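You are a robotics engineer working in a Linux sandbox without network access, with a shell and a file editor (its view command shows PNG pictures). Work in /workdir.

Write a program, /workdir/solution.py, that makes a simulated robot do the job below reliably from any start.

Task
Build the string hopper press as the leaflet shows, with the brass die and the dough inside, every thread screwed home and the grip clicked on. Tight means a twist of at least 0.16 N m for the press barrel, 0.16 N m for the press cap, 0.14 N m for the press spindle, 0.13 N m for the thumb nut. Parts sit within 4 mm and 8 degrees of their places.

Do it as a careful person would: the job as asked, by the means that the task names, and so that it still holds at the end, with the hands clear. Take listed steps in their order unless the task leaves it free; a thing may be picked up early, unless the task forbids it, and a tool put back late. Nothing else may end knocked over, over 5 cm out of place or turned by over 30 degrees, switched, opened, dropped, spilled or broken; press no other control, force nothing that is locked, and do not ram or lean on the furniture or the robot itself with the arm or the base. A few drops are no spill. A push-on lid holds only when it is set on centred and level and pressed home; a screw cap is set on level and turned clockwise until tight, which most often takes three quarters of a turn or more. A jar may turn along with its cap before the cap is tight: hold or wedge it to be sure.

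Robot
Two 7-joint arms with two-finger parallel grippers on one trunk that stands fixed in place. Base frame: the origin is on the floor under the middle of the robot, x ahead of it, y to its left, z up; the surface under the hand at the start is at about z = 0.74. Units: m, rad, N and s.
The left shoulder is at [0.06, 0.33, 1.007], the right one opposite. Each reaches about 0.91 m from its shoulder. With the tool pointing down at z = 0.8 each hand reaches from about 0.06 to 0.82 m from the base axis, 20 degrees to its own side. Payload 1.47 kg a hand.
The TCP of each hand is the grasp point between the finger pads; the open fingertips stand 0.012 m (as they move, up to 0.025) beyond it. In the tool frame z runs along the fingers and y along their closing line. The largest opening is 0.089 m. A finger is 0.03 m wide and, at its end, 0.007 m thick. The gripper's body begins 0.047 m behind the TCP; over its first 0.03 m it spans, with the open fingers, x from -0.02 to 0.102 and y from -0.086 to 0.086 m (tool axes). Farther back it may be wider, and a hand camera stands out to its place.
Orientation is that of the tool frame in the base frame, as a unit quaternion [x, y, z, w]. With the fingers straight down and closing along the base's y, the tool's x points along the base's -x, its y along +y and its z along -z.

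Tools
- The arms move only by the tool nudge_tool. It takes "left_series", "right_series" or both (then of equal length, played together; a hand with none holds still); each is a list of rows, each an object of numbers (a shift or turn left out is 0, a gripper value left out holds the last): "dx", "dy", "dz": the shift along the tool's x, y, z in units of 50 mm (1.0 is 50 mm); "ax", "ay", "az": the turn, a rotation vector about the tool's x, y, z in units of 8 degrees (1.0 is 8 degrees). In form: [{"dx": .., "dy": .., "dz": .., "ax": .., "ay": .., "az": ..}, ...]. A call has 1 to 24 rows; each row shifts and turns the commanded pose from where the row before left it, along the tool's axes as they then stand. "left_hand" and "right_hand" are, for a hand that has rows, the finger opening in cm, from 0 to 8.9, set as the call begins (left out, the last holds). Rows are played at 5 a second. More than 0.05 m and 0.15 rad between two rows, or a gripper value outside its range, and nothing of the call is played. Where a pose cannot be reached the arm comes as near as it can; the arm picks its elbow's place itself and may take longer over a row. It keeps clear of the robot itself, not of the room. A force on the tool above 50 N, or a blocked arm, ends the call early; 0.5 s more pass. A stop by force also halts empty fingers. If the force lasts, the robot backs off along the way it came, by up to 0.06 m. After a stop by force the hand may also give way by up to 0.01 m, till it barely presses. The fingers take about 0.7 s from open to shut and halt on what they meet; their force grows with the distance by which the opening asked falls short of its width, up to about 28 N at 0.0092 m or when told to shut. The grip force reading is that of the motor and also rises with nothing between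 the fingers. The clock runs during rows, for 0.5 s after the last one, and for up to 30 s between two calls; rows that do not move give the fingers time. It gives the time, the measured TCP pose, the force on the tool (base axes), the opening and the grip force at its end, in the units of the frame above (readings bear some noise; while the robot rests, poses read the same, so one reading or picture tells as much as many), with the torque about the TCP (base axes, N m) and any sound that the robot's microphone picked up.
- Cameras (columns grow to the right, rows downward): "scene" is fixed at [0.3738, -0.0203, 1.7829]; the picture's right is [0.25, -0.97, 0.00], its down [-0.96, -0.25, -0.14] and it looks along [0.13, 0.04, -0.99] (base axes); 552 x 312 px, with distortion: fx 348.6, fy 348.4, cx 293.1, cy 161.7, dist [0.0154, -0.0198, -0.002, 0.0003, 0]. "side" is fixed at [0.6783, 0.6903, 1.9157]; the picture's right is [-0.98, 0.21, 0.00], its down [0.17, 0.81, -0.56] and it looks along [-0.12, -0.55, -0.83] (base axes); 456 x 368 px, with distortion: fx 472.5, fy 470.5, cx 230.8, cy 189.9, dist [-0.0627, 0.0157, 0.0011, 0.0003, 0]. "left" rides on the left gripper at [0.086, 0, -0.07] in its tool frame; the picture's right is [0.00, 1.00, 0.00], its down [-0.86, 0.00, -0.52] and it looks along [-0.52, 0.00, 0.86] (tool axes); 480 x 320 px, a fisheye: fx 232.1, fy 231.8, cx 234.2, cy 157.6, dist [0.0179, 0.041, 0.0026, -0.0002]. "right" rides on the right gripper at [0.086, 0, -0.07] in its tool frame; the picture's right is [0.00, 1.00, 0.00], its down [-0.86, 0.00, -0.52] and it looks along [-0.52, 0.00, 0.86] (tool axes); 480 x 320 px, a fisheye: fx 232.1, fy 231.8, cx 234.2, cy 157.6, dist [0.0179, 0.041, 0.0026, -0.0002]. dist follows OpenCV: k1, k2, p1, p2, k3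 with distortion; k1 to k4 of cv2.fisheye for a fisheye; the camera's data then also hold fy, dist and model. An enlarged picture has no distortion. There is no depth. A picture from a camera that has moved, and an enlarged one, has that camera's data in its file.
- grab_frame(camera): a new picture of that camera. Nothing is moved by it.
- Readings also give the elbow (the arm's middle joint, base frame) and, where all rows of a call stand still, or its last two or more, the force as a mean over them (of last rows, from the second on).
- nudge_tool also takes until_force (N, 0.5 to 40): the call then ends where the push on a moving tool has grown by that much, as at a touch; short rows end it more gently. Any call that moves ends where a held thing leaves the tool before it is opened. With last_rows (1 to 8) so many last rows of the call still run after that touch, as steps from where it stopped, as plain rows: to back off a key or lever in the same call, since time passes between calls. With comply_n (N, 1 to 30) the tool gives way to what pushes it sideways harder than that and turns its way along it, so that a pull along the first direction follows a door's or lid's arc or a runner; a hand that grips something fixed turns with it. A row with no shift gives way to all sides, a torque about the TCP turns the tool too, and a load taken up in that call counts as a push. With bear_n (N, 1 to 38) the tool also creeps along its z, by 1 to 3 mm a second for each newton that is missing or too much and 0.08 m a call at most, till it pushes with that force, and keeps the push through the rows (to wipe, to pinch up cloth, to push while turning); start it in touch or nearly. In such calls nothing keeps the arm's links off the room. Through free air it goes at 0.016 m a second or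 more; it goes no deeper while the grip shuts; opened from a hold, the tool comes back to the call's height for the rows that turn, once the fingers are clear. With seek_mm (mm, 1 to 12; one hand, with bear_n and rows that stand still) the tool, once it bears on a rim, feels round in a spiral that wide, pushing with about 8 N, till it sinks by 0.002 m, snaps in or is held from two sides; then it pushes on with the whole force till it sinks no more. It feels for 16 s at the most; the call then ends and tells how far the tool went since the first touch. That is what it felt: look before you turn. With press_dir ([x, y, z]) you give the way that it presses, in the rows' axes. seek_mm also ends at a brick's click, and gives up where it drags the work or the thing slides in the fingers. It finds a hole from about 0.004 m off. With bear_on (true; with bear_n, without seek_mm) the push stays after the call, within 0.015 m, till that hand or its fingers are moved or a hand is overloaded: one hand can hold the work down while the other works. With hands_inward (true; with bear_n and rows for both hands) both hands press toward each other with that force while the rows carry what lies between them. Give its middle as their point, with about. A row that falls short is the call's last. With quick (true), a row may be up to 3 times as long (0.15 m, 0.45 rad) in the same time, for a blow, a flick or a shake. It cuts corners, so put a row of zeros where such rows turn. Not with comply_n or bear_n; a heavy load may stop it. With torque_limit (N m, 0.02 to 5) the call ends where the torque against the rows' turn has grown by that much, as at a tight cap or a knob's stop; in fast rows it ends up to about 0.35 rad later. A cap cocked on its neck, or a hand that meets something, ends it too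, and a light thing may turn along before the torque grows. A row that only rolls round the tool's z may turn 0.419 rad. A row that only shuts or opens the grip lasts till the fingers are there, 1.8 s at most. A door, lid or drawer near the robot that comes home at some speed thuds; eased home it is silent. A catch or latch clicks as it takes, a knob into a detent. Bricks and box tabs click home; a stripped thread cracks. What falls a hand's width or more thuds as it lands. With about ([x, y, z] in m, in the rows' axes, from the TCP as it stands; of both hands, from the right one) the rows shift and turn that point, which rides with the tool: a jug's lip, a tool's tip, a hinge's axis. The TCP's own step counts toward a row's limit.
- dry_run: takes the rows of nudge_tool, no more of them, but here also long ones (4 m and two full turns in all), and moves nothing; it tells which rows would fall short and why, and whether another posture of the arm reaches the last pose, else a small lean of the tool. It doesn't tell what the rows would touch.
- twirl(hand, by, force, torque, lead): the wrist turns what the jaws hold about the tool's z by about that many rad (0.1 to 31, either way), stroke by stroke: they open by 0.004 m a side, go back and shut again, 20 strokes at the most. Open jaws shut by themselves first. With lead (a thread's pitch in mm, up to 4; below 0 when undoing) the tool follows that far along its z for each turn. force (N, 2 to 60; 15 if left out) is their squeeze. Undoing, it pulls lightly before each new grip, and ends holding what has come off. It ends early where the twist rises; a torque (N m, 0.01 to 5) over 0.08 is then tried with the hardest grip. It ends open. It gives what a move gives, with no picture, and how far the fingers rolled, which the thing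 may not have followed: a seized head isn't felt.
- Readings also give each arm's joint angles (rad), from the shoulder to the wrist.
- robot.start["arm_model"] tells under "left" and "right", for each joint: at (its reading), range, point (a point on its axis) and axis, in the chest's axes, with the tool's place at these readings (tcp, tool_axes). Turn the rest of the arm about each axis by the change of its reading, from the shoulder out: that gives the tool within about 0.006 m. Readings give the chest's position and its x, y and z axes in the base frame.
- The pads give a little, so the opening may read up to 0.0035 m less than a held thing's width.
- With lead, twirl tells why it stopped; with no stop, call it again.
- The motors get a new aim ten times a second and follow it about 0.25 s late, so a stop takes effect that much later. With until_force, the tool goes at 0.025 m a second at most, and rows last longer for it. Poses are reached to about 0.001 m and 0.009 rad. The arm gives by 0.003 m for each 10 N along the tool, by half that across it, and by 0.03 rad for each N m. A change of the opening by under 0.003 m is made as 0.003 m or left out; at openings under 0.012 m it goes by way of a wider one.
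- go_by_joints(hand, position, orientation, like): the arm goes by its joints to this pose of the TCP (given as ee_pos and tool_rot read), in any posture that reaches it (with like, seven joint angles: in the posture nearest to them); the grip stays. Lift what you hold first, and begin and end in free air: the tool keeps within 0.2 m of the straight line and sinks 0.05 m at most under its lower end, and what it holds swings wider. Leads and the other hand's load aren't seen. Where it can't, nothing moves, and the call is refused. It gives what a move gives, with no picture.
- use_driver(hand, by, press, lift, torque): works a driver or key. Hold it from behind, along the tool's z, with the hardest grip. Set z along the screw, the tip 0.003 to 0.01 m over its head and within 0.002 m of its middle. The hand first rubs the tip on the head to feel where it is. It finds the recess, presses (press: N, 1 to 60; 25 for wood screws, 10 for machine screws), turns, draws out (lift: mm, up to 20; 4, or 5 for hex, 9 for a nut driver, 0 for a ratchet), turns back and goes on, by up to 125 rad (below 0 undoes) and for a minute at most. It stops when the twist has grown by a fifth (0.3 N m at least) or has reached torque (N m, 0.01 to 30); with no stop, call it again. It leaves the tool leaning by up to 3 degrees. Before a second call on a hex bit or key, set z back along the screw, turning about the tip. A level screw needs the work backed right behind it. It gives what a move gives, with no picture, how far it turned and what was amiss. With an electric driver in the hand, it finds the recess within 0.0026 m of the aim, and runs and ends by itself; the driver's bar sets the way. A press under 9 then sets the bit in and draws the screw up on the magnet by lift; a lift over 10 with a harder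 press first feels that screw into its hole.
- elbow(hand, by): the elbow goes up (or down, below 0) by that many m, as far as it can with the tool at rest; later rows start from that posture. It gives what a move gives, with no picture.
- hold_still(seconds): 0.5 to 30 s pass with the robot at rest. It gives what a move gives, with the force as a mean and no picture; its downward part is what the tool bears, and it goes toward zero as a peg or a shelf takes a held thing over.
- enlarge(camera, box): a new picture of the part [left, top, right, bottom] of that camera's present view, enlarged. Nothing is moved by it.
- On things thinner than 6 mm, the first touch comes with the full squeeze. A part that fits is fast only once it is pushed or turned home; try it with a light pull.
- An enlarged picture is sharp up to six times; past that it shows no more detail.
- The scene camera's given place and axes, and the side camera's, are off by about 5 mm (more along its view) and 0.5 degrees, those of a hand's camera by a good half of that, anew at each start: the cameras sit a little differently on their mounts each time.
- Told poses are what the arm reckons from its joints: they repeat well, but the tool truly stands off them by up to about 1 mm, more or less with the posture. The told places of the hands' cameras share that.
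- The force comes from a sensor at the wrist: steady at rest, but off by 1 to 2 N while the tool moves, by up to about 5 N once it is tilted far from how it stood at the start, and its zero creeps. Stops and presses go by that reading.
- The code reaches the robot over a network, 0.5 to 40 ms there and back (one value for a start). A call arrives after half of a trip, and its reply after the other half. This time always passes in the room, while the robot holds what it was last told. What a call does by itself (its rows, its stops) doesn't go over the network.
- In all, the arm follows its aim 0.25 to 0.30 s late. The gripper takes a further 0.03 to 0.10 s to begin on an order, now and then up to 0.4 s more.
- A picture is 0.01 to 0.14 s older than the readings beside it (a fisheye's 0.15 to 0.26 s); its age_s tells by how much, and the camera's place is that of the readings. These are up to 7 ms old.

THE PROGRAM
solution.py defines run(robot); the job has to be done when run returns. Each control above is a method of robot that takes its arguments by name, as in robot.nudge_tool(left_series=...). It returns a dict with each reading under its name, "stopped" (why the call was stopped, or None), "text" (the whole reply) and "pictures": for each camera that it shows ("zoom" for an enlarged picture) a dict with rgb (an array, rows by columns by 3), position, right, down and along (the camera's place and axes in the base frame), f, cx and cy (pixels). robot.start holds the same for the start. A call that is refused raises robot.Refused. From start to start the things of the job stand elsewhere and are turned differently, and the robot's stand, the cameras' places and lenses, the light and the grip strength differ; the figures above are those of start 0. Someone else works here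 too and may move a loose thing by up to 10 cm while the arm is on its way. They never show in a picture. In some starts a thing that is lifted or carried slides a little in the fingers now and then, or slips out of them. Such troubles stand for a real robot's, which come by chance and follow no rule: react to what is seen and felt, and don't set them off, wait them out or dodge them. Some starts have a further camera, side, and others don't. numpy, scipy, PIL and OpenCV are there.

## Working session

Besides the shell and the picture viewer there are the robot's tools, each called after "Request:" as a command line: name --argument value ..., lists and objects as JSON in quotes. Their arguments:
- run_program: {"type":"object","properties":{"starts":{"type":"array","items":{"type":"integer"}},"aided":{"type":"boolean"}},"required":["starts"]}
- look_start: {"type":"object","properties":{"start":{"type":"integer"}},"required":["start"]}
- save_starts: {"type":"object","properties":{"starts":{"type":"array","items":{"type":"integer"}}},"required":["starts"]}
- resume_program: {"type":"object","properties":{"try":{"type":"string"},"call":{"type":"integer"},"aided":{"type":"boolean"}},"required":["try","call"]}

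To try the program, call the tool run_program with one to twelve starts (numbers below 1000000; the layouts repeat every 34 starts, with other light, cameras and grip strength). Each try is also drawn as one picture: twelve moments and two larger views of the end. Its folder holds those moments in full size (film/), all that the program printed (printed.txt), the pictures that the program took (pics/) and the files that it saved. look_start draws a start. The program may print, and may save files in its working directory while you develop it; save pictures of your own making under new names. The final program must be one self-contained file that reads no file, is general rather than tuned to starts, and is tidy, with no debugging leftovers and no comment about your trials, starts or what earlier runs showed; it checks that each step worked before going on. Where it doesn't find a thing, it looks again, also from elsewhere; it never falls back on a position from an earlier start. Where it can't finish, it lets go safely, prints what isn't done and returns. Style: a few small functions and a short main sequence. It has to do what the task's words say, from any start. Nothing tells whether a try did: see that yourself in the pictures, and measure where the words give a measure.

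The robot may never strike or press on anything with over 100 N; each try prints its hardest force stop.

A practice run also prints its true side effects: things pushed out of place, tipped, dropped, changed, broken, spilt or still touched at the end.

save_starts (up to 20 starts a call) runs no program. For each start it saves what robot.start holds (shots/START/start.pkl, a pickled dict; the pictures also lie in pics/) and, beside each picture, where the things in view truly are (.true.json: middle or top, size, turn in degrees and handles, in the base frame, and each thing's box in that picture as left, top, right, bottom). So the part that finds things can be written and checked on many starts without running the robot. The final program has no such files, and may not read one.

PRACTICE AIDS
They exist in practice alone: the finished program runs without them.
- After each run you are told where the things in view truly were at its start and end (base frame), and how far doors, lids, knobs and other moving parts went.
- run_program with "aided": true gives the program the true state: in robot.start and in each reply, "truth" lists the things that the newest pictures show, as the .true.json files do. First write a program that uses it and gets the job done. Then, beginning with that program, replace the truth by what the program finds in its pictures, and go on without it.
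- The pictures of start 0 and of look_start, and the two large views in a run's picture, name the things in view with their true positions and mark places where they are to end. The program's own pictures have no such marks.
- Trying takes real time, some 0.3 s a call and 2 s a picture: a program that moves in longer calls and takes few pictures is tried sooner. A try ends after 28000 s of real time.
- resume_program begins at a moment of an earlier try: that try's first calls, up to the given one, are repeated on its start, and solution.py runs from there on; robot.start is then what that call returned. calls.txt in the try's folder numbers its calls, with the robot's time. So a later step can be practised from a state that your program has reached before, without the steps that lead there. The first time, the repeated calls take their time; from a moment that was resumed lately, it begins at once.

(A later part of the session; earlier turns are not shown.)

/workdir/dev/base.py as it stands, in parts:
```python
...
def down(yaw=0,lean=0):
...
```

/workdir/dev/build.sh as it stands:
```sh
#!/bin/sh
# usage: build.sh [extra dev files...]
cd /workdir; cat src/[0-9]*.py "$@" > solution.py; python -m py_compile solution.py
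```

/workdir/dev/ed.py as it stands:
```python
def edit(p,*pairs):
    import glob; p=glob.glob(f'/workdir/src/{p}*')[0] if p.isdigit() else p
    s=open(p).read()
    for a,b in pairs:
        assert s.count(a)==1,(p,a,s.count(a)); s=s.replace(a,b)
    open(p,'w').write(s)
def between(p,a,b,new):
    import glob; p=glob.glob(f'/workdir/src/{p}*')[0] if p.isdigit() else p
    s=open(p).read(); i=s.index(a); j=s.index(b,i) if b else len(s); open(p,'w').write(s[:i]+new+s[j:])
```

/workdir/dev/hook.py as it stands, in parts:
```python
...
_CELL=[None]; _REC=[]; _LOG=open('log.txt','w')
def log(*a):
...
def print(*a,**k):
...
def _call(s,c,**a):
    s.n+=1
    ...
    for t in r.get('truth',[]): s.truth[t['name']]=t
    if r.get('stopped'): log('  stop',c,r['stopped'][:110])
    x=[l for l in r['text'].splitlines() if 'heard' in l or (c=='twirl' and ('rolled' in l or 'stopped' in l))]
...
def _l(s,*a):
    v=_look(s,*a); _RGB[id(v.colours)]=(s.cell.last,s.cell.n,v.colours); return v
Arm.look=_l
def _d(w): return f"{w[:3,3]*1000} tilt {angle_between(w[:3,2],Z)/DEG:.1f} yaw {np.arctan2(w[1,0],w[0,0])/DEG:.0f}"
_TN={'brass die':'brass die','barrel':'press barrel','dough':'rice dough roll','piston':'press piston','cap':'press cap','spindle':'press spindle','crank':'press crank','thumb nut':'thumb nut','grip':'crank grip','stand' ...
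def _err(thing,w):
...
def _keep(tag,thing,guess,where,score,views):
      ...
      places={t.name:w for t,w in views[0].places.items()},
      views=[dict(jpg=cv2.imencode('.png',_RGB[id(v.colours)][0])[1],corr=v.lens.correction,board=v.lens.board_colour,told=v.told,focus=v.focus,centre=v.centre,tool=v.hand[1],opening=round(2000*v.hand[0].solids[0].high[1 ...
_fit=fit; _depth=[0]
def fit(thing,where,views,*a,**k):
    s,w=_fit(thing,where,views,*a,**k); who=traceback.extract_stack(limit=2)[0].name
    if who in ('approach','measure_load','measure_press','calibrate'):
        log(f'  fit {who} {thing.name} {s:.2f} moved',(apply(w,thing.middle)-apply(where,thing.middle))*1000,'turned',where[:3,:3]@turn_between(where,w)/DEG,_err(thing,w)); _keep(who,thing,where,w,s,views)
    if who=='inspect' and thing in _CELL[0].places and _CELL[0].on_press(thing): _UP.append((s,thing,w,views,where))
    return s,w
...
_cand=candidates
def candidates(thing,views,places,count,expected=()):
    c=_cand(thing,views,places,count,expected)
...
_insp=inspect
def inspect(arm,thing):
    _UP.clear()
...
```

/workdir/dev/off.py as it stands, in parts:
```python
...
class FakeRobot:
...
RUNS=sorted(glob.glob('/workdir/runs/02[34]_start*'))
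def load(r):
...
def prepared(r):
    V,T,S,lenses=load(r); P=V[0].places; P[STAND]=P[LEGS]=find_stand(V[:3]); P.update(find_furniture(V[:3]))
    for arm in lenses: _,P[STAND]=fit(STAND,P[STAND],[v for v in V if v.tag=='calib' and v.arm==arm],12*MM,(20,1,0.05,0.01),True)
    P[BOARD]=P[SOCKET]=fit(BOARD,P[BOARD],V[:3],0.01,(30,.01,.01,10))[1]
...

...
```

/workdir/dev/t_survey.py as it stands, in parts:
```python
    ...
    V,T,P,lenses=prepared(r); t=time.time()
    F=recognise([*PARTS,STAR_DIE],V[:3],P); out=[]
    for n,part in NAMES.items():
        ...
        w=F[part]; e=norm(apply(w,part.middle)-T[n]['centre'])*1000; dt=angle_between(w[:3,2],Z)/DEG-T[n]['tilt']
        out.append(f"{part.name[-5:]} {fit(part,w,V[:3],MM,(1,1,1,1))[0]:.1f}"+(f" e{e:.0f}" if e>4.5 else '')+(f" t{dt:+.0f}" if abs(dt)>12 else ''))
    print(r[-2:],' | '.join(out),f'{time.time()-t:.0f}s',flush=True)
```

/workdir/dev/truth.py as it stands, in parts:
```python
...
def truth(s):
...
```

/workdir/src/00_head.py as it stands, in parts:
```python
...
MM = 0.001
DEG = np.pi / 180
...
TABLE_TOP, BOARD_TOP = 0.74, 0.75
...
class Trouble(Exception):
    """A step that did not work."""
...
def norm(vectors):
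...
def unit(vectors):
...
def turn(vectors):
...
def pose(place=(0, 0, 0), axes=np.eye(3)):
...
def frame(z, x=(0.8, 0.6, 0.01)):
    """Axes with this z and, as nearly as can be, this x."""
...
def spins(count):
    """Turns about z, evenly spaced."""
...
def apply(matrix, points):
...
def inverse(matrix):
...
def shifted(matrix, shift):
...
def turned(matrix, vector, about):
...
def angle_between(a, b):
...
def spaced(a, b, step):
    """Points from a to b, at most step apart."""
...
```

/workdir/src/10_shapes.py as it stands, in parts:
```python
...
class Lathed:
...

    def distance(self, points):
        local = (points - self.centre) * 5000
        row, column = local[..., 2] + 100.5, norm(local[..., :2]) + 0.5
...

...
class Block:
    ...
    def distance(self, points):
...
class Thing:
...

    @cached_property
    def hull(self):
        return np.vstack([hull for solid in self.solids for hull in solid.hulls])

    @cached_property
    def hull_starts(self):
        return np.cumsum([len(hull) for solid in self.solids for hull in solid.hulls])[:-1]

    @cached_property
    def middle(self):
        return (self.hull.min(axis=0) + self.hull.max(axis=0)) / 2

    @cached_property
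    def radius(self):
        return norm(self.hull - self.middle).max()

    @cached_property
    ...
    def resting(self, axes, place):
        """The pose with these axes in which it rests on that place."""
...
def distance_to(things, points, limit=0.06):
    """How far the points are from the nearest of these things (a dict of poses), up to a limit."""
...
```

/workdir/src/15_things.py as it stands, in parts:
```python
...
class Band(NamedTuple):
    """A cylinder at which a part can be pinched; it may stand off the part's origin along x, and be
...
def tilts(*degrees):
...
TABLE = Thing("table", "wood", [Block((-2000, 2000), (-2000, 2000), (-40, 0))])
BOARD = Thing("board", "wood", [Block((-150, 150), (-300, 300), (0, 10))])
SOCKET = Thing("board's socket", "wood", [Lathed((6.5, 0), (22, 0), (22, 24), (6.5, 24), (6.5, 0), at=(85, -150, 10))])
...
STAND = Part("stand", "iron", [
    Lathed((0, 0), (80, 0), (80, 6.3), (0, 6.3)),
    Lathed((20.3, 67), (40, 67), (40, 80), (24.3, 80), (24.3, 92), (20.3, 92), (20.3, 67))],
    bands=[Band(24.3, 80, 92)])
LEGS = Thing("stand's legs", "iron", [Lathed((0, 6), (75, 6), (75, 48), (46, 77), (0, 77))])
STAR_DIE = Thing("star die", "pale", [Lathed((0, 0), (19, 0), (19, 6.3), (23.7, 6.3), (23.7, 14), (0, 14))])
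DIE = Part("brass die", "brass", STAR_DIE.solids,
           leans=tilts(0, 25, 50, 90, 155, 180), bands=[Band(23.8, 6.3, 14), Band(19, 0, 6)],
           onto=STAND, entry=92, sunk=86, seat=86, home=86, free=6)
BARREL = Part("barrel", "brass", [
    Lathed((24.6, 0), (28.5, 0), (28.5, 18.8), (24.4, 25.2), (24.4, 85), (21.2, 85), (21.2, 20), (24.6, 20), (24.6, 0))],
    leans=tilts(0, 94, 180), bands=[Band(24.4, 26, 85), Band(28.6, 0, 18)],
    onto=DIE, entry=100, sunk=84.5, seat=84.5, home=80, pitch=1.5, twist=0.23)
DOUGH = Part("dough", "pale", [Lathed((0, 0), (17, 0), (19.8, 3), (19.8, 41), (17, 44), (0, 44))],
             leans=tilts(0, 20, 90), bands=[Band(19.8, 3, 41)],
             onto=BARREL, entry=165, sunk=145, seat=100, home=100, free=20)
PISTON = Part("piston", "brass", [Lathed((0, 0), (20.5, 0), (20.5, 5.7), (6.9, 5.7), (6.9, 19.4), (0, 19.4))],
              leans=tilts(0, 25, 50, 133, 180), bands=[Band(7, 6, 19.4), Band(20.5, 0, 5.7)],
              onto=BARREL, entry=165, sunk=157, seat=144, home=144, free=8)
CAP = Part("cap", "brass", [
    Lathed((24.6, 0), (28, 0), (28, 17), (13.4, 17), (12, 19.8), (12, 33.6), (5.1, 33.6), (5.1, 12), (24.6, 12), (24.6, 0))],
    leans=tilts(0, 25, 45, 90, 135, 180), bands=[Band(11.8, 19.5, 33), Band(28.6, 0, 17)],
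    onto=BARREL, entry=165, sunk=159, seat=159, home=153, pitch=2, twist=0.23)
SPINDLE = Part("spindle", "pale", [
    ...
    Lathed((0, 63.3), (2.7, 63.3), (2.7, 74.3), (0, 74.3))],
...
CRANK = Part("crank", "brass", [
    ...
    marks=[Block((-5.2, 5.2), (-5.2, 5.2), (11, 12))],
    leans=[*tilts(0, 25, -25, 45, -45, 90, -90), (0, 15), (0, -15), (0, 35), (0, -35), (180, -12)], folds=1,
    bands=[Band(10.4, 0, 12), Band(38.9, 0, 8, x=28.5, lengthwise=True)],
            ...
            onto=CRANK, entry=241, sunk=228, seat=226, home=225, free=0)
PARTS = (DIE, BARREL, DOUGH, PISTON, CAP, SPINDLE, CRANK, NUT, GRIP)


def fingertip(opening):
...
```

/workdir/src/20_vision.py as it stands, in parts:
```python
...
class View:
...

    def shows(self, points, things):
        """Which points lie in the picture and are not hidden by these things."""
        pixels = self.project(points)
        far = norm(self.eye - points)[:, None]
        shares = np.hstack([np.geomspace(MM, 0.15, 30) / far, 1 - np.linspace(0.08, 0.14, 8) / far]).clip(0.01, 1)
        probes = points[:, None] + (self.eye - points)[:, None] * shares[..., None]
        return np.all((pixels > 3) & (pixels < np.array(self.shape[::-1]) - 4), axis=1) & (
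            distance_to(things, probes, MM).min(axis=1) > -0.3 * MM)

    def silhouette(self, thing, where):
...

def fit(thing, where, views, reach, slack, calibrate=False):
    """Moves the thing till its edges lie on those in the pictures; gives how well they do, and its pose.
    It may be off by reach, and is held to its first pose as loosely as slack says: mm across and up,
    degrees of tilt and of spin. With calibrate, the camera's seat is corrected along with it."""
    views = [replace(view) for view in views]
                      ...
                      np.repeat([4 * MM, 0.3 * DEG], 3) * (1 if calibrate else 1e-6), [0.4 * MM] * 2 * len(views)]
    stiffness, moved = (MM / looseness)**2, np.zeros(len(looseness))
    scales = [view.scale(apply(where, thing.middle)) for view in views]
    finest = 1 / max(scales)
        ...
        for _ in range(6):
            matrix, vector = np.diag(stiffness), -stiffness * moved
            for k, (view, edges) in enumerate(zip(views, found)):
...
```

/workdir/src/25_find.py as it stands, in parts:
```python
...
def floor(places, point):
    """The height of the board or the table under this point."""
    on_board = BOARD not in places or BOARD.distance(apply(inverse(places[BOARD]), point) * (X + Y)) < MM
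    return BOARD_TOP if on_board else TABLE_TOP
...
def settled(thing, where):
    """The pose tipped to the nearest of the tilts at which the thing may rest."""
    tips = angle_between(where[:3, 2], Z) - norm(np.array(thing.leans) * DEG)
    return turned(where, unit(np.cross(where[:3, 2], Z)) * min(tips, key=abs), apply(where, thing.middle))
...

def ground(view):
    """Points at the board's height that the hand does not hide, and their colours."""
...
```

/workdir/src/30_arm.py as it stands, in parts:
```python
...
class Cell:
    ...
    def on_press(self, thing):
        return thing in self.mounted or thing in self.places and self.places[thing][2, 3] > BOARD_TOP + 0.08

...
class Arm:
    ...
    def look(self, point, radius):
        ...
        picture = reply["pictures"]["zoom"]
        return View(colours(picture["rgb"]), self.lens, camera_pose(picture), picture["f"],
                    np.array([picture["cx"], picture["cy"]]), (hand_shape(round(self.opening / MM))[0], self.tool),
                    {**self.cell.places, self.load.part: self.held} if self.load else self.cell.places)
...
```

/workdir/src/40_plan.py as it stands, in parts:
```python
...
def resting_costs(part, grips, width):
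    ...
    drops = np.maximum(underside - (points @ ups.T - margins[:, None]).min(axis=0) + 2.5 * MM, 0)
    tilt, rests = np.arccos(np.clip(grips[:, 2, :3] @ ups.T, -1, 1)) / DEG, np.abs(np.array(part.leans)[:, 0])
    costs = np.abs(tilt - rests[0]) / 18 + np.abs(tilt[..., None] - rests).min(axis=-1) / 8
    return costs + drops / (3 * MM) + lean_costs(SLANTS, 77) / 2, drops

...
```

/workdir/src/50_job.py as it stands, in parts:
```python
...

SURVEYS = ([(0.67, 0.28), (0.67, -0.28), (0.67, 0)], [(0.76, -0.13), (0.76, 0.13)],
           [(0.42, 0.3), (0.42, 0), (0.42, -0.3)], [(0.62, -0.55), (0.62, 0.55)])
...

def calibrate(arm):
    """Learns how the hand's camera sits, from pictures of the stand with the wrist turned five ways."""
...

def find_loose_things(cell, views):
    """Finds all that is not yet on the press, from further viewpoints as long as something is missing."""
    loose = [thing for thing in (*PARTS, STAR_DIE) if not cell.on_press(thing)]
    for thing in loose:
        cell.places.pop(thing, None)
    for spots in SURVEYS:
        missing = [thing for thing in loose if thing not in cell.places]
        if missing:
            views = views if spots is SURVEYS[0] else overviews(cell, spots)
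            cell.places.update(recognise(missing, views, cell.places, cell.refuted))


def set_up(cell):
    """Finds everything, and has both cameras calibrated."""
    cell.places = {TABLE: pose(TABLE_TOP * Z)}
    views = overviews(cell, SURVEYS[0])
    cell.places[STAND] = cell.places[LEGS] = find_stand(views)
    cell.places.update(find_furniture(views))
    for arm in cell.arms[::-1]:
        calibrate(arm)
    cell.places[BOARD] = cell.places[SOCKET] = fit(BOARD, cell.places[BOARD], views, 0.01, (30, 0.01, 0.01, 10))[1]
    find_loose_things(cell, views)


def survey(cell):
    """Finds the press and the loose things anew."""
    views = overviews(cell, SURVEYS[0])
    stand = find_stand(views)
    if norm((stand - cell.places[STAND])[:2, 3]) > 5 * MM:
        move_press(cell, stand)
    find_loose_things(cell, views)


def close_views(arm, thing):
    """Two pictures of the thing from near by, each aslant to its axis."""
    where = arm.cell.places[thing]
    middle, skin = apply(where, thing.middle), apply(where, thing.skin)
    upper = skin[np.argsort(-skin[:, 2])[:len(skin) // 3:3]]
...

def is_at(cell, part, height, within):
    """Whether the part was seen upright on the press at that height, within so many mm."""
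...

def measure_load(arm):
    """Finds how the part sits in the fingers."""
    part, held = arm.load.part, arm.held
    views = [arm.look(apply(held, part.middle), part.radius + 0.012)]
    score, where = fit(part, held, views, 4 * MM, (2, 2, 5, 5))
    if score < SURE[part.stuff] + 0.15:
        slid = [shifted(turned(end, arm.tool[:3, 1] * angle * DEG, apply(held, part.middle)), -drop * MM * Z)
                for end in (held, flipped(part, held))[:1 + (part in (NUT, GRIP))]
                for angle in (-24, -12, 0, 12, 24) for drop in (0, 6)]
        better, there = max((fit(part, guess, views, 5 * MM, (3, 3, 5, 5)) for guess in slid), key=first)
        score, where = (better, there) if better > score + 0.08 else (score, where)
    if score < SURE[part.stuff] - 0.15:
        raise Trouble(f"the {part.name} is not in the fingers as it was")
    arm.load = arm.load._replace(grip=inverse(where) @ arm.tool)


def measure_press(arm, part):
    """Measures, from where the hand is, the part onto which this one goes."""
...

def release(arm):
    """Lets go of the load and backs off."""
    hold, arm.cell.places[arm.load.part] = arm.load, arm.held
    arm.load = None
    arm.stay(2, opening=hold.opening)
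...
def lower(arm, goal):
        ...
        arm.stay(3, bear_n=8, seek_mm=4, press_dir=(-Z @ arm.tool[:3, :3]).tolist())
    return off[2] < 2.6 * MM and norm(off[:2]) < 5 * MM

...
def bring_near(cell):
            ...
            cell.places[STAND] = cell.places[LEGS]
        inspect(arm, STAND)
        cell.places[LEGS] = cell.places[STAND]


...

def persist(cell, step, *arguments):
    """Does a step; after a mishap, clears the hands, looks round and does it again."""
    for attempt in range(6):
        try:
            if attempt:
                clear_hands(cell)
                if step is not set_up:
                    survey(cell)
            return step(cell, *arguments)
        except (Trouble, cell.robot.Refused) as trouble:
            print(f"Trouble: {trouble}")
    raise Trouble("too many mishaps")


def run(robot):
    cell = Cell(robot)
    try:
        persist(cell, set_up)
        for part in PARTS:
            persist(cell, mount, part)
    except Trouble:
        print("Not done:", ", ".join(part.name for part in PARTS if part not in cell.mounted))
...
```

```bash
cd /workdir
python3 - <<'E'
import sys; sys.path.insert(0,'dev')
from ed import *
edit('15',
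 ("leans=tilts(0, 25, 50, 90, 155, 180), bands=[Band(23.8","leans=tilts(0, 25, 50, 72, 155, 180), bands=[Band(23.8"),
 ("leans=tilts(0, 25, 50, 133, 180)","leans=tilts(0, 25, 50, 68, 133, 180)"))
edit('20',
 ('''def fit(thing, where, views, reach, slack, calibrate=False):
    """Moves the thing till its edges lie on those in the pictures; gives how well they do, and its pose.
    It may be off by reach, and is held to its first pose as loosely as slack says: mm across and up,
    degrees of tilt and of spin. With calibrate, the camera's seat is corrected along with it."""''',
 '''def fit(thing, where, views, reach, slack, axis=Z, calibrate=False):
    """Moves the thing till its edges lie on those in the pictures; gives how well they do, and its pose.
    It may be off by reach, and is held to its first pose as loosely as slack says: mm across and along
    the axis, degrees of tilt and of spin. With calibrate, the camera's seat is corrected along with it."""'''),
 ('''    stiffness, moved = (MM / looseness)**2, np.zeros(len(looseness))
''','''    basis, moved = np.eye(len(looseness)), np.zeros(len(looseness))
    basis[:3, :3] = basis[3:6, 3:6] = frame(axis)
    stiffness = basis * (MM / looseness)**2 @ basis.T
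'''),
 ("matrix, vector = np.diag(stiffness), -stiffness * moved","matrix, vector = stiffness.copy(), -stiffness @ moved"),
 ('''    def shows(self, points, things):
        """Which points lie in the picture and are not hidden by these things."""
        pixels = self.project(points)
''','''    def covers(self, points):
        pixels = self.project(points)
        return np.all((pixels > 3) & (pixels < np.array(self.shape[::-1]) - 4), axis=-1)

    def shows(self, points, things):
        """Which points lie in the picture and are not hidden by these things."""
'''),
 ('''        return np.all((pixels > 3) & (pixels < np.array(self.shape[::-1]) - 4), axis=1) & (
            distance_to(things, probes, MM).min(axis=1) > -0.3 * MM)
''','''        return self.covers(points) & (distance_to(things, probes, MM).min(axis=1) > -0.3 * MM)
'''))
edit('25',
 ('''    """The height of the board or the table under this point."""
    on_board''','''    """The height of the table, the board or the stand's foot under this point."""
    if STAND in places and norm((point - places[STAND][:3, 3])[:2]) < 0.08:
        return BOARD_TOP + 6.3 * MM
    on_board'''))
between('25','def candidates(','def ground(','''def overlap(thing, where, places):
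    """The share of the thing that lies over or under the loose ones among these things."""
    columns = apply(where, thing.skin)[::3, None] * (X + Y) + spaced(TABLE_TOP * Z, (BOARD_TOP + 0.05) * Z, 3 * MM)
    loose = {other: at for other, at in places.items() if other in LOOSE and other is not thing}
    return np.mean(distance_to(loose, columns, MM).min(axis=1) < 0)


def colouring(thing, where, view):
    """How much the thing's surface shows its own colour."""
    skin = apply(where, thing.skin)
    likeness = view.likeness(sample(view.colours, view.project(skin)[None])[0], thing.stuff)
    seen = view.shows(skin, {**view.blockers, thing: where})
    return likeness @ seen / (seen.sum() + 1)


def candidates(thing, views, places, count, expected=()):
    """The expected poses of the thing and the best few guesses, fitted to the pictures and rated. One
    that has the wrong colour, floats, or takes another thing's place is marked down."""
    def rated(guess, tilt=10):
        near = [view for view in views if view.covers(apply(guess, thing.middle))] or views
        score, where = fit(thing, guess, near, 3 * MM + thing.radius / 12, (10, 2, tilt if tumbles else 0.01, 15))
        gaps = distance_to(others, apply(where, thing.skin))
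        flaws = [0.5 - max(colouring(thing, where, view) for view in near), (gaps.min() - 3 * MM) / (20 * MM),
                 np.mean(gaps < -2.5 * MM), overlap(thing, where, places) - 0.2]
        return score - np.maximum(flaws, 0).sum(), thing, where

    others = {other: at for other, at in places.items() if other not in (thing, LEGS)}
    chosen, tumbles = list(expected), len(thing.leans) > 1
    guessed = [guess for view in views if count for guess in guesses(thing, view, places)]
    for score, where in sorted(guessed, key=first)[::-1]:
        if len(chosen) < count + len(expected) and score > 0.25 and not any(alike(thing, where, c) for c in chosen):
            chosen.append(where)
    found = [rated(where) for where in chosen]
    if found and tumbles:
        best = max(found, key=first)[2]
        found.append(rated(flipped(thing, best)))
        found += [rated(turned(settled(thing, end), angle * DEG * Z, apply(end, thing.middle)), 1)
                  for end in (best, flipped(thing, best)) for angle in (-18, 0, 18) if count and expected]
    if found and thing.folds == 4:
        found += [rated(where) for where in max(found, key=first)[2] @ spins(16)[1:4]]
    return found


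def recognise(things, views, places, refuted):
    """Enters those things in places that the pictures bear out, no two in one spot, and gives their
    scores. A spot where the thing was sought in vain counts for less."""
    def doubt(thing, where):
        return sum(0.15 for other, spot in refuted if other is thing and norm(apply(where, thing.middle) - spot) < 0.02)

    scores = {}
    rated = [(score - doubt(thing, where), thing, where)
             for thing in things for score, _, where in candidates(thing, views, places, 4)]
    for score, thing, where in sorted(rated, key=first)[::-1]:
        if score > 0.6 and thing not in scores and overlap(thing, where, places) < 0.3 and all(
                overlap(other, places[other], {thing: where}) < 0.3 for other in scores):
            scores[thing], places[thing] = score, where
    return scores


''')
edit('15',("PARTS = (DIE, BARREL, DOUGH, PISTON, CAP, SPINDLE, CRANK, NUT, GRIP)\n","PARTS = (DIE, BARREL, DOUGH, PISTON, CAP, SPINDLE, CRANK, NUT, GRIP)\nLOOSE = (*PARTS, STAR_DIE)\n"))
edit('30',
 ("self.places[thing][2, 3] > BOARD_TOP + 0.08","apply(self.places[thing], thing.middle)[2] > BOARD_TOP + 0.07"),
 ('''        return View(colours(picture["rgb"]), self.lens, camera_pose(picture), picture["f"],
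''','''        told = pose(apply(self.tool, self.camera[:3, 3]), camera_pose(picture)[:3, :3])
        return View(colours(picture["rgb"]), self.lens, told, picture["f"],
'''))
edit('40',
 ('''    return costs + drops''','''    costs += 6 * (tilt > rests[rests < 100].max() + 10)
    return costs + drops'''))
between('50','SURVEYS = (','def calibrate(','''BOARD_SPOTS = [(0.67, 0.28), (0.67, -0.28), (0.67, 0)]
SURVEYS = ((BOARD_SPOTS, 0), (BOARD_SPOTS[::-1], 0.2), ([(0.76, 0.13), (0.76, -0.13)], 0),
           ([(0.42, -0.3), (0.42, 0), (0.42, 0.3)], 0), ([(0.62, 0.55), (0.62, -0.55)], 0))
SURE = {"brass": 0.55, "pale": 0.36, "red": 0.42, "iron": 0.6}


def overviews(cell, spots, back):
    """Pictures of these places on the table, from high above and so far back."""
    points = [np.array([*spot, BOARD_TOP]) for spot in spots]
    offsets = 0.45 * unit(0.45 * Z - (back + np.array([[0], [0.08], [0.16]])) * X)
    return [cell.arms_for(point - MM * Y)[0].look_from(point, 0.27, offsets, np.array([0, 2, 4])) for point in points]


''')
between('50','def find_loose_things(','def close_views(','''def find_loose_things(cell, views):
    """Finds all that is not yet on the press. As long as something is missing, it looks from further
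    viewpoints, and thinks again about what it was not sure of."""
    sought = [thing for thing in LOOSE if not cell.on_press(thing)]
    for more in SURVEYS:
        views = views if more is SURVEYS[0] else views + overviews(cell, *more)
        for thing in sought:
            cell.places.pop(thing, None)
        scores = recognise(sought, views, cell.places, cell.refuted)
        if len(scores) == len(sought):
            return
        sought = [thing for thing in sought if scores.get(thing, 0) < 0.8]


def set_up(cell):
    """Finds everything, and has both cameras calibrated."""
    cell.places = {TABLE: pose(TABLE_TOP * Z)}
    views = overviews(cell, *SURVEYS[0])
    cell.places[STAND] = cell.places[LEGS] = find_stand(views)
    cell.places.update(find_furniture(views))
    for arm in cell.arms[::-1]:
        calibrate(arm)
    cell.places[BOARD] = cell.places[SOCKET] = fit(BOARD, cell.places[BOARD], views, 0.01, (30, 0.01, 0.01, 10))[1]
    find_loose_things(cell, views)


def survey(cell):
    """Finds the press and the loose things anew."""
    views = overviews(cell, *SURVEYS[0])
    stand = find_stand(views)
    if norm((stand - cell.places[STAND])[:2, 3]) > 2.5 * MM:
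        move_press(cell, stand)
        inspect(cell.arms[1], STAND)
    find_loose_things(cell, views)


''')
between('50','def inspect(','def is_at(','''def sightings(cell, thing, views):
    """Rated poses of a thing that was last seen loose, or on the press; there it is likeliest upright."""
    where = cell.places[thing]
    if thing is STAND or not cell.on_press(thing):
        return candidates(thing, views, cell.places, 0 if thing is STAND else 5, [where])
    found = candidates(thing, views, cell.places, 0, [] if thing in cell.mounted else [where])
    for height, angle in itertools.product({thing.seat, thing.home}, range(-36, 37, 18) if thing.folds else [0]):
        upright = pose(seat(cell, thing, height)[:3, 3], frame(Z, turn(Z * angle * DEG) @ where[:3, 0]))
        score, upright = fit(thing, upright, views, 3.5 * MM, (1.5, 2, 0.3, 10))
        found.append((score + 0.12, thing, upright))
    lowest = apply(seat(cell, thing, thing.home - 3.5), thing.middle)[2]
    return [(score - 0.4 * (apply(where, thing.middle)[2] < lowest), thing, where) for score, _, where in found]


def inspect(arm, thing):
    """Measures the thing's pose from near by, and that of its loose neighbours."""
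    cell, views = arm.cell, close_views(arm, thing)
    score, _, where = max(sightings(cell, thing, views), key=first)
    if score < SURE[thing.stuff]:
        if thing not in cell.mounted:
            cell.refuted.append((thing, apply(cell.places.pop(thing), thing.middle)))
        raise Trouble(f"the {thing.name} is not where it was")
    if thing is STAND:
        return move_press(cell, where)
    if thing is DOUGH and where[:3, 2] @ (unit(arm.shoulder - where[:3, 3]) * (X + Y) / 2 + Z) < 0:
        where = flipped(thing, where)
    cell.places[thing] = where
    for other, at in cell.all_but(thing).items():
        if other in LOOSE and not cell.on_press(other) and norm((at - where)[:3, 3]) < 0.1:
            score, at = fit(other, at, views, 5 * MM, (3, 1, 3, 3))
            if score > SURE[other.stuff] + 0.15:
                cell.places[other] = at


''')
between('50','def measure_load(','def measure_press(','''def measure_load(arm):
    """Finds how the part sits in the fingers: it may have slid on their pads, or swung between them."""
    part, held, closing = arm.load.part, arm.held, arm.tool[:3, 1]
    views = [arm.look(apply(held, part.middle), part.radius + 0.012)]
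    score, where = fit(part, held, views, 3 * MM, (1.5, 0.3, 1, 2), closing)
    if score < SURE[part.stuff] + 0.25:
        pinch = apply(arm.tool, (fingertip(arm.opening) - 0.008) * Z)
        slid = [shifted(turned(held, closing * angle * DEG, pinch), -drop * MM * Z)
                for angle in range(-36, 37, 12) for drop in (0, 6)]
        better, there = max((fit(part, guess, views, 5 * MM, (3, 0.3, 1, 5), closing) for guess in slid), key=first)
        score, where = (better, there) if better > score + 0.16 else (score, where)
    if score < SURE[part.stuff] - 0.2:
        raise Trouble(f"the {part.name} is not in the fingers as it was")
    arm.load = arm.load._replace(grip=inverse(where) @ arm.tool)


''')
edit('50',
 ("    return off[2] < 2.6 * MM and norm(off[:2]) < 5 * MM","    return off[2] < 2.6 * MM and norm(off[:2]) < 10 * MM"),
 ('''            release(arm)
            cell.places[part] = shifted(goal, (part.seat - part.sunk) * MM * Z)
            return
''','''            astray = norm((arm.held - goal)[:2, 3]) > 3 * MM
            release(arm)
            cell.places[part] = shifted(goal, (part.seat - part.sunk) * MM * Z)
            if astray:
                inspect(arm, STAND)
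            return
'''),
 ('''        inspect(arm, STAND)
        cell.places[LEGS] = cell.places[STAND]
''','''        inspect(arm, STAND)
'''))
between('50','def persist(',None,'''def persist(cell, step, *arguments):
    """Does a step; after a mishap, clears the hands, looks round and does it again. Tells whether it worked."""
    for attempt in range(12):
        try:
            if attempt:
                clear_hands(cell)
                if step is not set_up:
                    survey(cell)
            step(cell, *arguments)
            return True
        except (Trouble, cell.robot.Refused) as trouble:
            print(f"Trouble: {trouble}")
    return False


def run(robot):
    cell = Cell(robot)
    if not (persist(cell, set_up) and all(persist(cell, mount, part) for part in PARTS)):
        print("Not done:", ", ".join(part.name for part in PARTS if part not in cell.mounted))
    persist(cell, clear_hands)
''')
edit('dev/hook.py',
 ("_RGB[id(v.colours)]=(s.cell.last,s.cell.n,v.colours); return v","v.colours=v.colours.view(_Tag); v.colours.png=cv2.imencode('.png',s.cell.last)[1]; return v\nclass _Tag(np.ndarray):\n    def __array_wrap__(s,o,*a,**k): return np.asarray(o)\n    def __getitem__(s,k): return np.asarray(s)[k]"),
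 ("jpg=cv2.imencode('.png',_RGB[id(v.colours)][0])[1]","jpg=v.colours.png"),
 ("    if r.get('stopped'): log('  stop',c,r['stopped'][:110])","    if r.get('stopped'): log('  stop',c,r['stopped'][:60] if 'as was asked' in r['stopped'] else r['stopped'][:150])\n    if 'seek_mm' in a: log('  seek',[l for l in r['text'].splitlines() if 'touch' in l])"),
 ("if who=='inspect' and thing in","if who=='sightings' and thing in"),
 ("    if who in ('approach','measure_load','measure_press','calibrate'):","    if who=='<genexpr>' and traceback.extract_stack(limit=3)[0].name=='measure_load': _ALT.append((s,w))\n    if who in ('approach','measure_load','measure_press','calibrate'):"),
 ("_UP=[]\n","""_UP=[]; _ALT=[]
_ml=measure_load
def _m(arm):
    _ALT.clear(); p=arm.load.part
    try: _ml(arm)
    finally:
        if _ALT: s,w=max(_ALT,key=first); log(f'  alt {s:.2f}',_d(w),_err(p,w),'truth tilt',_CELL[0].truth.get(_TN[p.name],{}).get('tilt'),'TAKEN'*bool(np.allclose(w,arm.held)))
measure_load=_m
"""))
E
sed -i 's/(20,1,0.05,0.01),True)/(20,1,0.05,0.01),calibrate=True)/' dev/off.py
sed -i "s/F=recognise(\[\*PARTS,STAR_DIE\],V\[:3\],P)/SC=recognise(LOOSE,V[:3],P,[]); F={k:P[k] for k in SC}/; s/{fit(part,w,V\[:3\],MM,(1,1,1,1))\[0\]:.1f}/{SC[part]:.2f}/" dev/t_survey.py
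export OMP_NUM_THREADS=1 OPENBLAS_NUM_THREADS=1; (timeout 550 python3 dev/t_survey.py 0 & timeout 550 python3 dev/t_survey.py 1; wait) 2>&1 | tail -20
```

```text
41 s die 0.95 | arrel 1.05 | dough 0.85 e5 t+178 | iston 1.01 | cap 1.12 | indle 0.86 | crank 1.13 | b nut 1.01 | grip 0.71 | r die 0.89 17s
35 s die 0.94 | arrel 0.92 | dough 0.70 e6 | iston 1.02 | cap 1.15 | indle 0.87 | crank 1.07 | b nut 0.90 | grip 0.83 | r die 0.90 18s
39 s die 0.91 e8 t+167 | arrel 0.92 | dough 0.94 e5 t+173 | iston 1.03 | cap 1.15 | indle 0.87 | crank 1.13 | b nut 0.96 | grip 0.75 | r die 0.90 17s
42 s die 0.86 t+14 | arrel 0.89 | dough 0.91 | iston 1.03 | cap 1.07 | indle 0.82 | crank 1.09 | b nut 0.89 | grip 0.82 t+27 | r die 0.92 15s
44 s die 0.98 | arrel 1.10 | dough 0.89 e6 | iston 1.04 | cap 1.12 | indle 0.76 | crank 1.06 | b nut 0.95 | grip 0.73 | r die 0.93 16s
50 s die 0.94 | arrel 0.90 | dough 0.94 | iston 1.01 | cap 1.11 | indle 0.75 | crank 1.05 | b nut 0.89 t+77 | grip 0.81 t+48 | r die 0.89 16s
51 s die 0.64 | arrel 0.87 | dough 0.91 | iston 1.02 | cap 1.05 | indle NONE | crank 1.01 | b nut 0.90 | grip 0.89 t+31 | r die 0.92 15s
55 s die 0.91 | arrel 0.91 | dough 0.91 | iston 1.03 | cap 1.13 | indle 1.07 | crank 1.05 | b nut 0.92 t+88 | grip 0.69 | r die 0.89 16s
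56 s die 0.98 e10 t+146 | arrel 0.93 | dough 0.92 | iston 1.04 | cap 1.19 | indle 0.87 | crank 1.10 | b nut 0.91 | grip 0.89 t+16 | r die 0.88 16s
64 s die 0.93 | arrel 0.89 | dough 0.92 t+174 | iston 1.03 | cap 1.09 | indle 0.87 | crank 0.98 | b nut 0.92 e7 t+120 | grip 0.78 t+18 | r die 0.87 15s
65 s die 0.99 | arrel 1.01 | dough 0.85 e7 | iston 1.04 | cap 1.12 | indle 0.82 | crank 1.06 | b nut 1.00 | grip 0.83 t+28 | r die 0.92 14s
```

```bash
cd /workdir; python3 - <<'E'
import sys; sys.path.insert(0,'dev')
from ed import *
edit('30',('''        return thing in self.mounted or thing in self.places and apply(self.places[thing], thing.middle)[2] > BOARD_TOP + 0.07
''','''        known = thing in PARTS and thing in self.places
        return thing in self.mounted or known and apply(self.places[thing], thing.middle)[2] > BOARD_TOP + 0.07
'''))
E
cat > dev/t_flip.py <<'E'
import sys; sys.path.insert(0,'/workdir/dev')
from off import *
np.set_printoptions(precision=0)
ALL=pickle.load(open('dev/fits.pkl','rb'))
r=[x for x in RUNS if x.endswith('41')][0]
V,T,P,lenses=prepared(r); cell=Cell(FakeRobot(7)); cell.places=P
for a in cell.arms:
    cell.reading[a.name+'_joint angles']=PARKED; t=a.forward(PARKED[None])[0][0]; cell.reading[a.name+'_ee_pos']=t[:3,3]; cell.reading[a.name+'_tool_rot']=Rotation.from_matrix(t[:3,:3]).as_quat()
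P[STAND]=P[LEGS]=pose([0.6,0,0.75])
CASES={DIE:[(180,0),(90,0)],BARREL:[(180,0),(94,0)],DOUGH:[(90,0)],PISTON:[(133,0),(180,0)],CAP:[(180,0),(135,0),(90,0)],SPINDLE:[(80,0),(105,0)],CRANK:[(180,-12),(90,0)],NUT:[(180,0),(90,0),(155,0)],GRIP:[(180,0),(88,0)]}
rng=np.random.default_rng(int(sys.argv[1]))
for part in PARTS:
    for lean in CASES[part]:
        out=[]
        for spot in ([0.42,0.06,0.74],[0.62,rng.choice([-.2,.2]),0.75]):
            P[part]=part.resting(turn(Z*rng.uniform(0,6.3))@turn(np.array([*lean,0])*DEG),np.array(spot))
            if part is DOUGH and P[part][:3, 2] @ (unit(cell.arms[0].shoulder - P[part][:3, 3]) * (X + Y) / 2 + Z) < 0: P[part]=flipped(part,P[part])
            cost,h,arm=min(((*plan_hold(a,part),a) for a in cell.arms),key=first)
            if h is None: out.append('none'); continue
            g=h.grip; w=P[part]@g
            s=f"{arm.name[0]} {cost:.1f} w{h.width*1000:.0f} lean {angle_between(w[:3,2],-Z)/DEG:.0f} slant {angle_between(g[:3,2],-Z)/DEG:.0f}"
            P.pop(part); arm.load=h; q=plan_seat(arm,h)
            if q is None:
                q=plan_rest(arm); s+=f' REST {angle_between(q[:3,2],Z)/DEG:.0f} drop {(apply(q,part.hull)[:,2].min()-floor(P,q[:3,3]))*1000:.0f}'
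            else: s+=' seat'
            arm.load=None; out.append(s)
        print(part.name[-5:],lean,' | '.join(out),flush=True)
    P[part]=seats(cell,part)[0][2 if part is CRANK else 0]@pose((part.home-part.sunk)*MM*Z)
E
export OMP_NUM_THREADS=1 OPENBLAS_NUM_THREADS=1; timeout 570 python3 dev/t_flip.py 1 2>&1 | tail -30
```

```text
s die (180, 0) l 23.2 w48 lean 30 slant 150 REST 80 drop 14 | r 23.2 w48 lean 30 slant 150 REST 80 drop 14
s die (90, 0) l 9.2 w48 lean 30 slant 60 REST 25 drop 0 | l 9.3 w48 lean 15 slant 75 REST 25 drop 0
arrel (180, 0) r 13.7 w49 lean 45 slant 135 REST 95 drop 0 | r 13.7 w49 lean 45 slant 135 REST 95 drop 0
arrel (94, 0) r 3.2 w49 lean 34 slant 60 seat | r 3.1 w49 lean 34 slant 60 seat
dough (90, 0) r 3.7 w40 lean 30 slant 60 seat | l 3.9 w40 lean 30 slant 60 seat
iston (133, 0) l 13.8 w41 lean 28 slant 105 REST 50 drop 1 | l 13.7 w41 lean 28 slant 105 REST 50 drop 1
iston (180, 0) l 20.4 w41 lean 30 slant 150 REST 75 drop 9 | r 17.9 w41 lean 45 slant 135 REST 70 drop 5
cap (180, 0) l 14.5 w57 lean 30 slant 150 REST 90 drop 0 | r 14.5 w57 lean 30 slant 150 REST 90 drop 0
cap (135, 0) l 12.3 w57 lean 33 slant 105 REST 45 drop 0 | r 12.6 w57 lean 33 slant 105 REST 45 drop 0
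cap (90, 0) l 3.8 w24 lean 30 slant 60 seat | l 5.6 w57 lean 15 slant 75 seat
indle (80, 0) r 3.2 w24 lean 35 slant 45 seat | r 3.5 w24 lean 20 slant 60 seat
indle (105, 0) r 7.5 w24 lean 0 slant 105 REST 80 drop 0 | l 7.5 w24 lean 1 slant 105 REST 80 drop 0
crank (180, -12) l 13.8 w21 lean 30 slant 150 REST 90 drop 9 | r 13.9 w21 lean 15 slant 165 REST 90 drop 0
crank (90, 0) r 13.2 w78 lean 0 slant 90 REST 45 drop 0 | l 13.2 w78 lean 0 slant 90 REST 45 drop 0
b nut (180, 0) l 16.6 w22 lean 30 slant 150 REST 90 drop 6 | l 16.6 w22 lean 30 slant 150 REST 90 drop 6
b nut (90, 0) r 6.7 w22 lean 15 slant 75 seat | l 6.6 w22 lean 15 slant 75 seat
b nut (155, 0) l 13.6 w22 lean 5 slant 150 REST 90 drop 0 | r 13.5 w22 lean 5 slant 150 REST 90 drop 0
grip (180, 0) l 14.3 w22 lean 30 slant 150 REST 90 drop 0 | l 14.3 w22 lean 30 slant 150 REST 90 drop 0
grip (88, 0) r 4.4 w22 lean 13 slant 75 seat | r 4.4 w22 lean 43 slant 45 seat
```

```bash
cd /workdir; python3 - <<'E'
import sys; sys.path.insert(0,'dev')
from ed import *
between('10','''    @cached_property
    def attitudes''','''    def distance(self, points):
        return np.min(''','''    @cached_property
    def rests(self):
        return Rotation.from_euler("xy", self.leans, degrees=True).as_matrix()

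    @cached_property
    def tilts(self):
        return angle_between(self.rests[:, 2], Z)

    @cached_property
    def attitudes(self):
        """The axes with which it may rest."""
        turns = spins(4 * round(self.radius / 0.005))[:, :3, :3]
        return np.vstack([turns[:None if self.folds == 1 or lean[0] % 180 else 1] @ rest
                          for lean, rest in zip(self.leans, self.rests)])

''')
edit('15',("(180, -12)]","(180, -10)]"))
edit('25',("- norm(np.array(thing.leans) * DEG)","- thing.tilts"))
between('40','''    tilt, rests = np.arccos''','''    return costs + drops''','''    up = (grips[:, :3, :3] @ ups.T).swapaxes(1, 2)[:, :, None]
    off = angle_between(up, part.rests[:, 2]) if part.folds == 1 else np.abs(angle_between(up, Z) - part.tilts)
    topples = angle_between(up[:, :, 0], Z) > part.tilts[part.tilts < 100 * DEG].max() + 10 * DEG
    costs = off[..., 0] / (18 * DEG) + off.min(axis=-1) / (8 * DEG) + 6 * topples
''')
edit('dev/t_flip.py',("turn(np.array([*lean,0])*DEG)","Rotation.from_euler('xy',lean,degrees=True).as_matrix()"),("(180,-12)","(180,-10)"),("for lean in CASES[part]:","for lean in CASES[part] if len(sys.argv)<3 or part.name in sys.argv else []:"),
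("REST {angle_between(q[:3,2],Z)/DEG:.0f} ","REST {angle_between(q[:3,2],Z)/DEG:.0f} x{angle_between(q[:3,0],Z)/DEG:.0f} "))
E
export OMP_NUM_THREADS=1 OPENBLAS_NUM_THREADS=1; timeout 570 python3 dev/t_flip.py 1 crank "brass die" 2>&1 | tail -30; sh dev/build.sh dev/hook.py
```

```text
s die (180, 0) l 23.2 w48 lean 30 slant 150 REST 80 x33 drop 14 | r 23.2 w48 lean 30 slant 150 REST 80 x112 drop 14
s die (90, 0) l 9.2 w48 lean 30 slant 60 REST 25 x90 drop 0 | l 9.3 w48 lean 15 slant 75 REST 25 x90 drop 0
crank (180, -10) l 16.9 w21 lean 35 slant 135 REST 70 x20 drop 18 | l 19.8 w21 lean 20 slant 150 REST 170 x80 drop 0
crank (90, 0) r 13.0 w78 lean 0 slant 90 REST 45 x90 drop 0 | r 13.0 w78 lean 0 slant 90 REST 45 x90 drop 0
```

```bash
cd /workdir; sed -i 's/ + 6 \* topples/ + 12 * topples/' src/40_plan.py; export OMP_NUM_THREADS=1 OPENBLAS_NUM_THREADS=1; (timeout 570 python3 dev/t_flip.py 1 crank &  timeout 570 python3 dev/t_flip.py 2 crank; wait) 2>&1 | tail -30; sh dev/build.sh dev/hook.py
```

```text
crank (180, -10) r 17.0 w21 lean 35 slant 135 REST 70 x20 drop 18 | l 17.0 w21 lean 35 slant 135 REST 70 x20 drop 18
crank (180, -10) l 19.0 w21 lean 20 slant 150 REST 85 x5 drop 19 | r 16.5 w78 lean 31 slant 150 REST 90 x90 drop 0
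crank (90, 0) l 13.1 w78 lean 0 slant 90 REST 45 x90 drop 0 | r 13.1 w78 lean 0 slant 90 REST 45 x90 drop 0
crank (90, 0) l 13.1 w78 lean 0 slant 90 REST 45 x90 drop 0 | l 12.9 w78 lean 0 slant 90 REST 45 x90 drop 0
```

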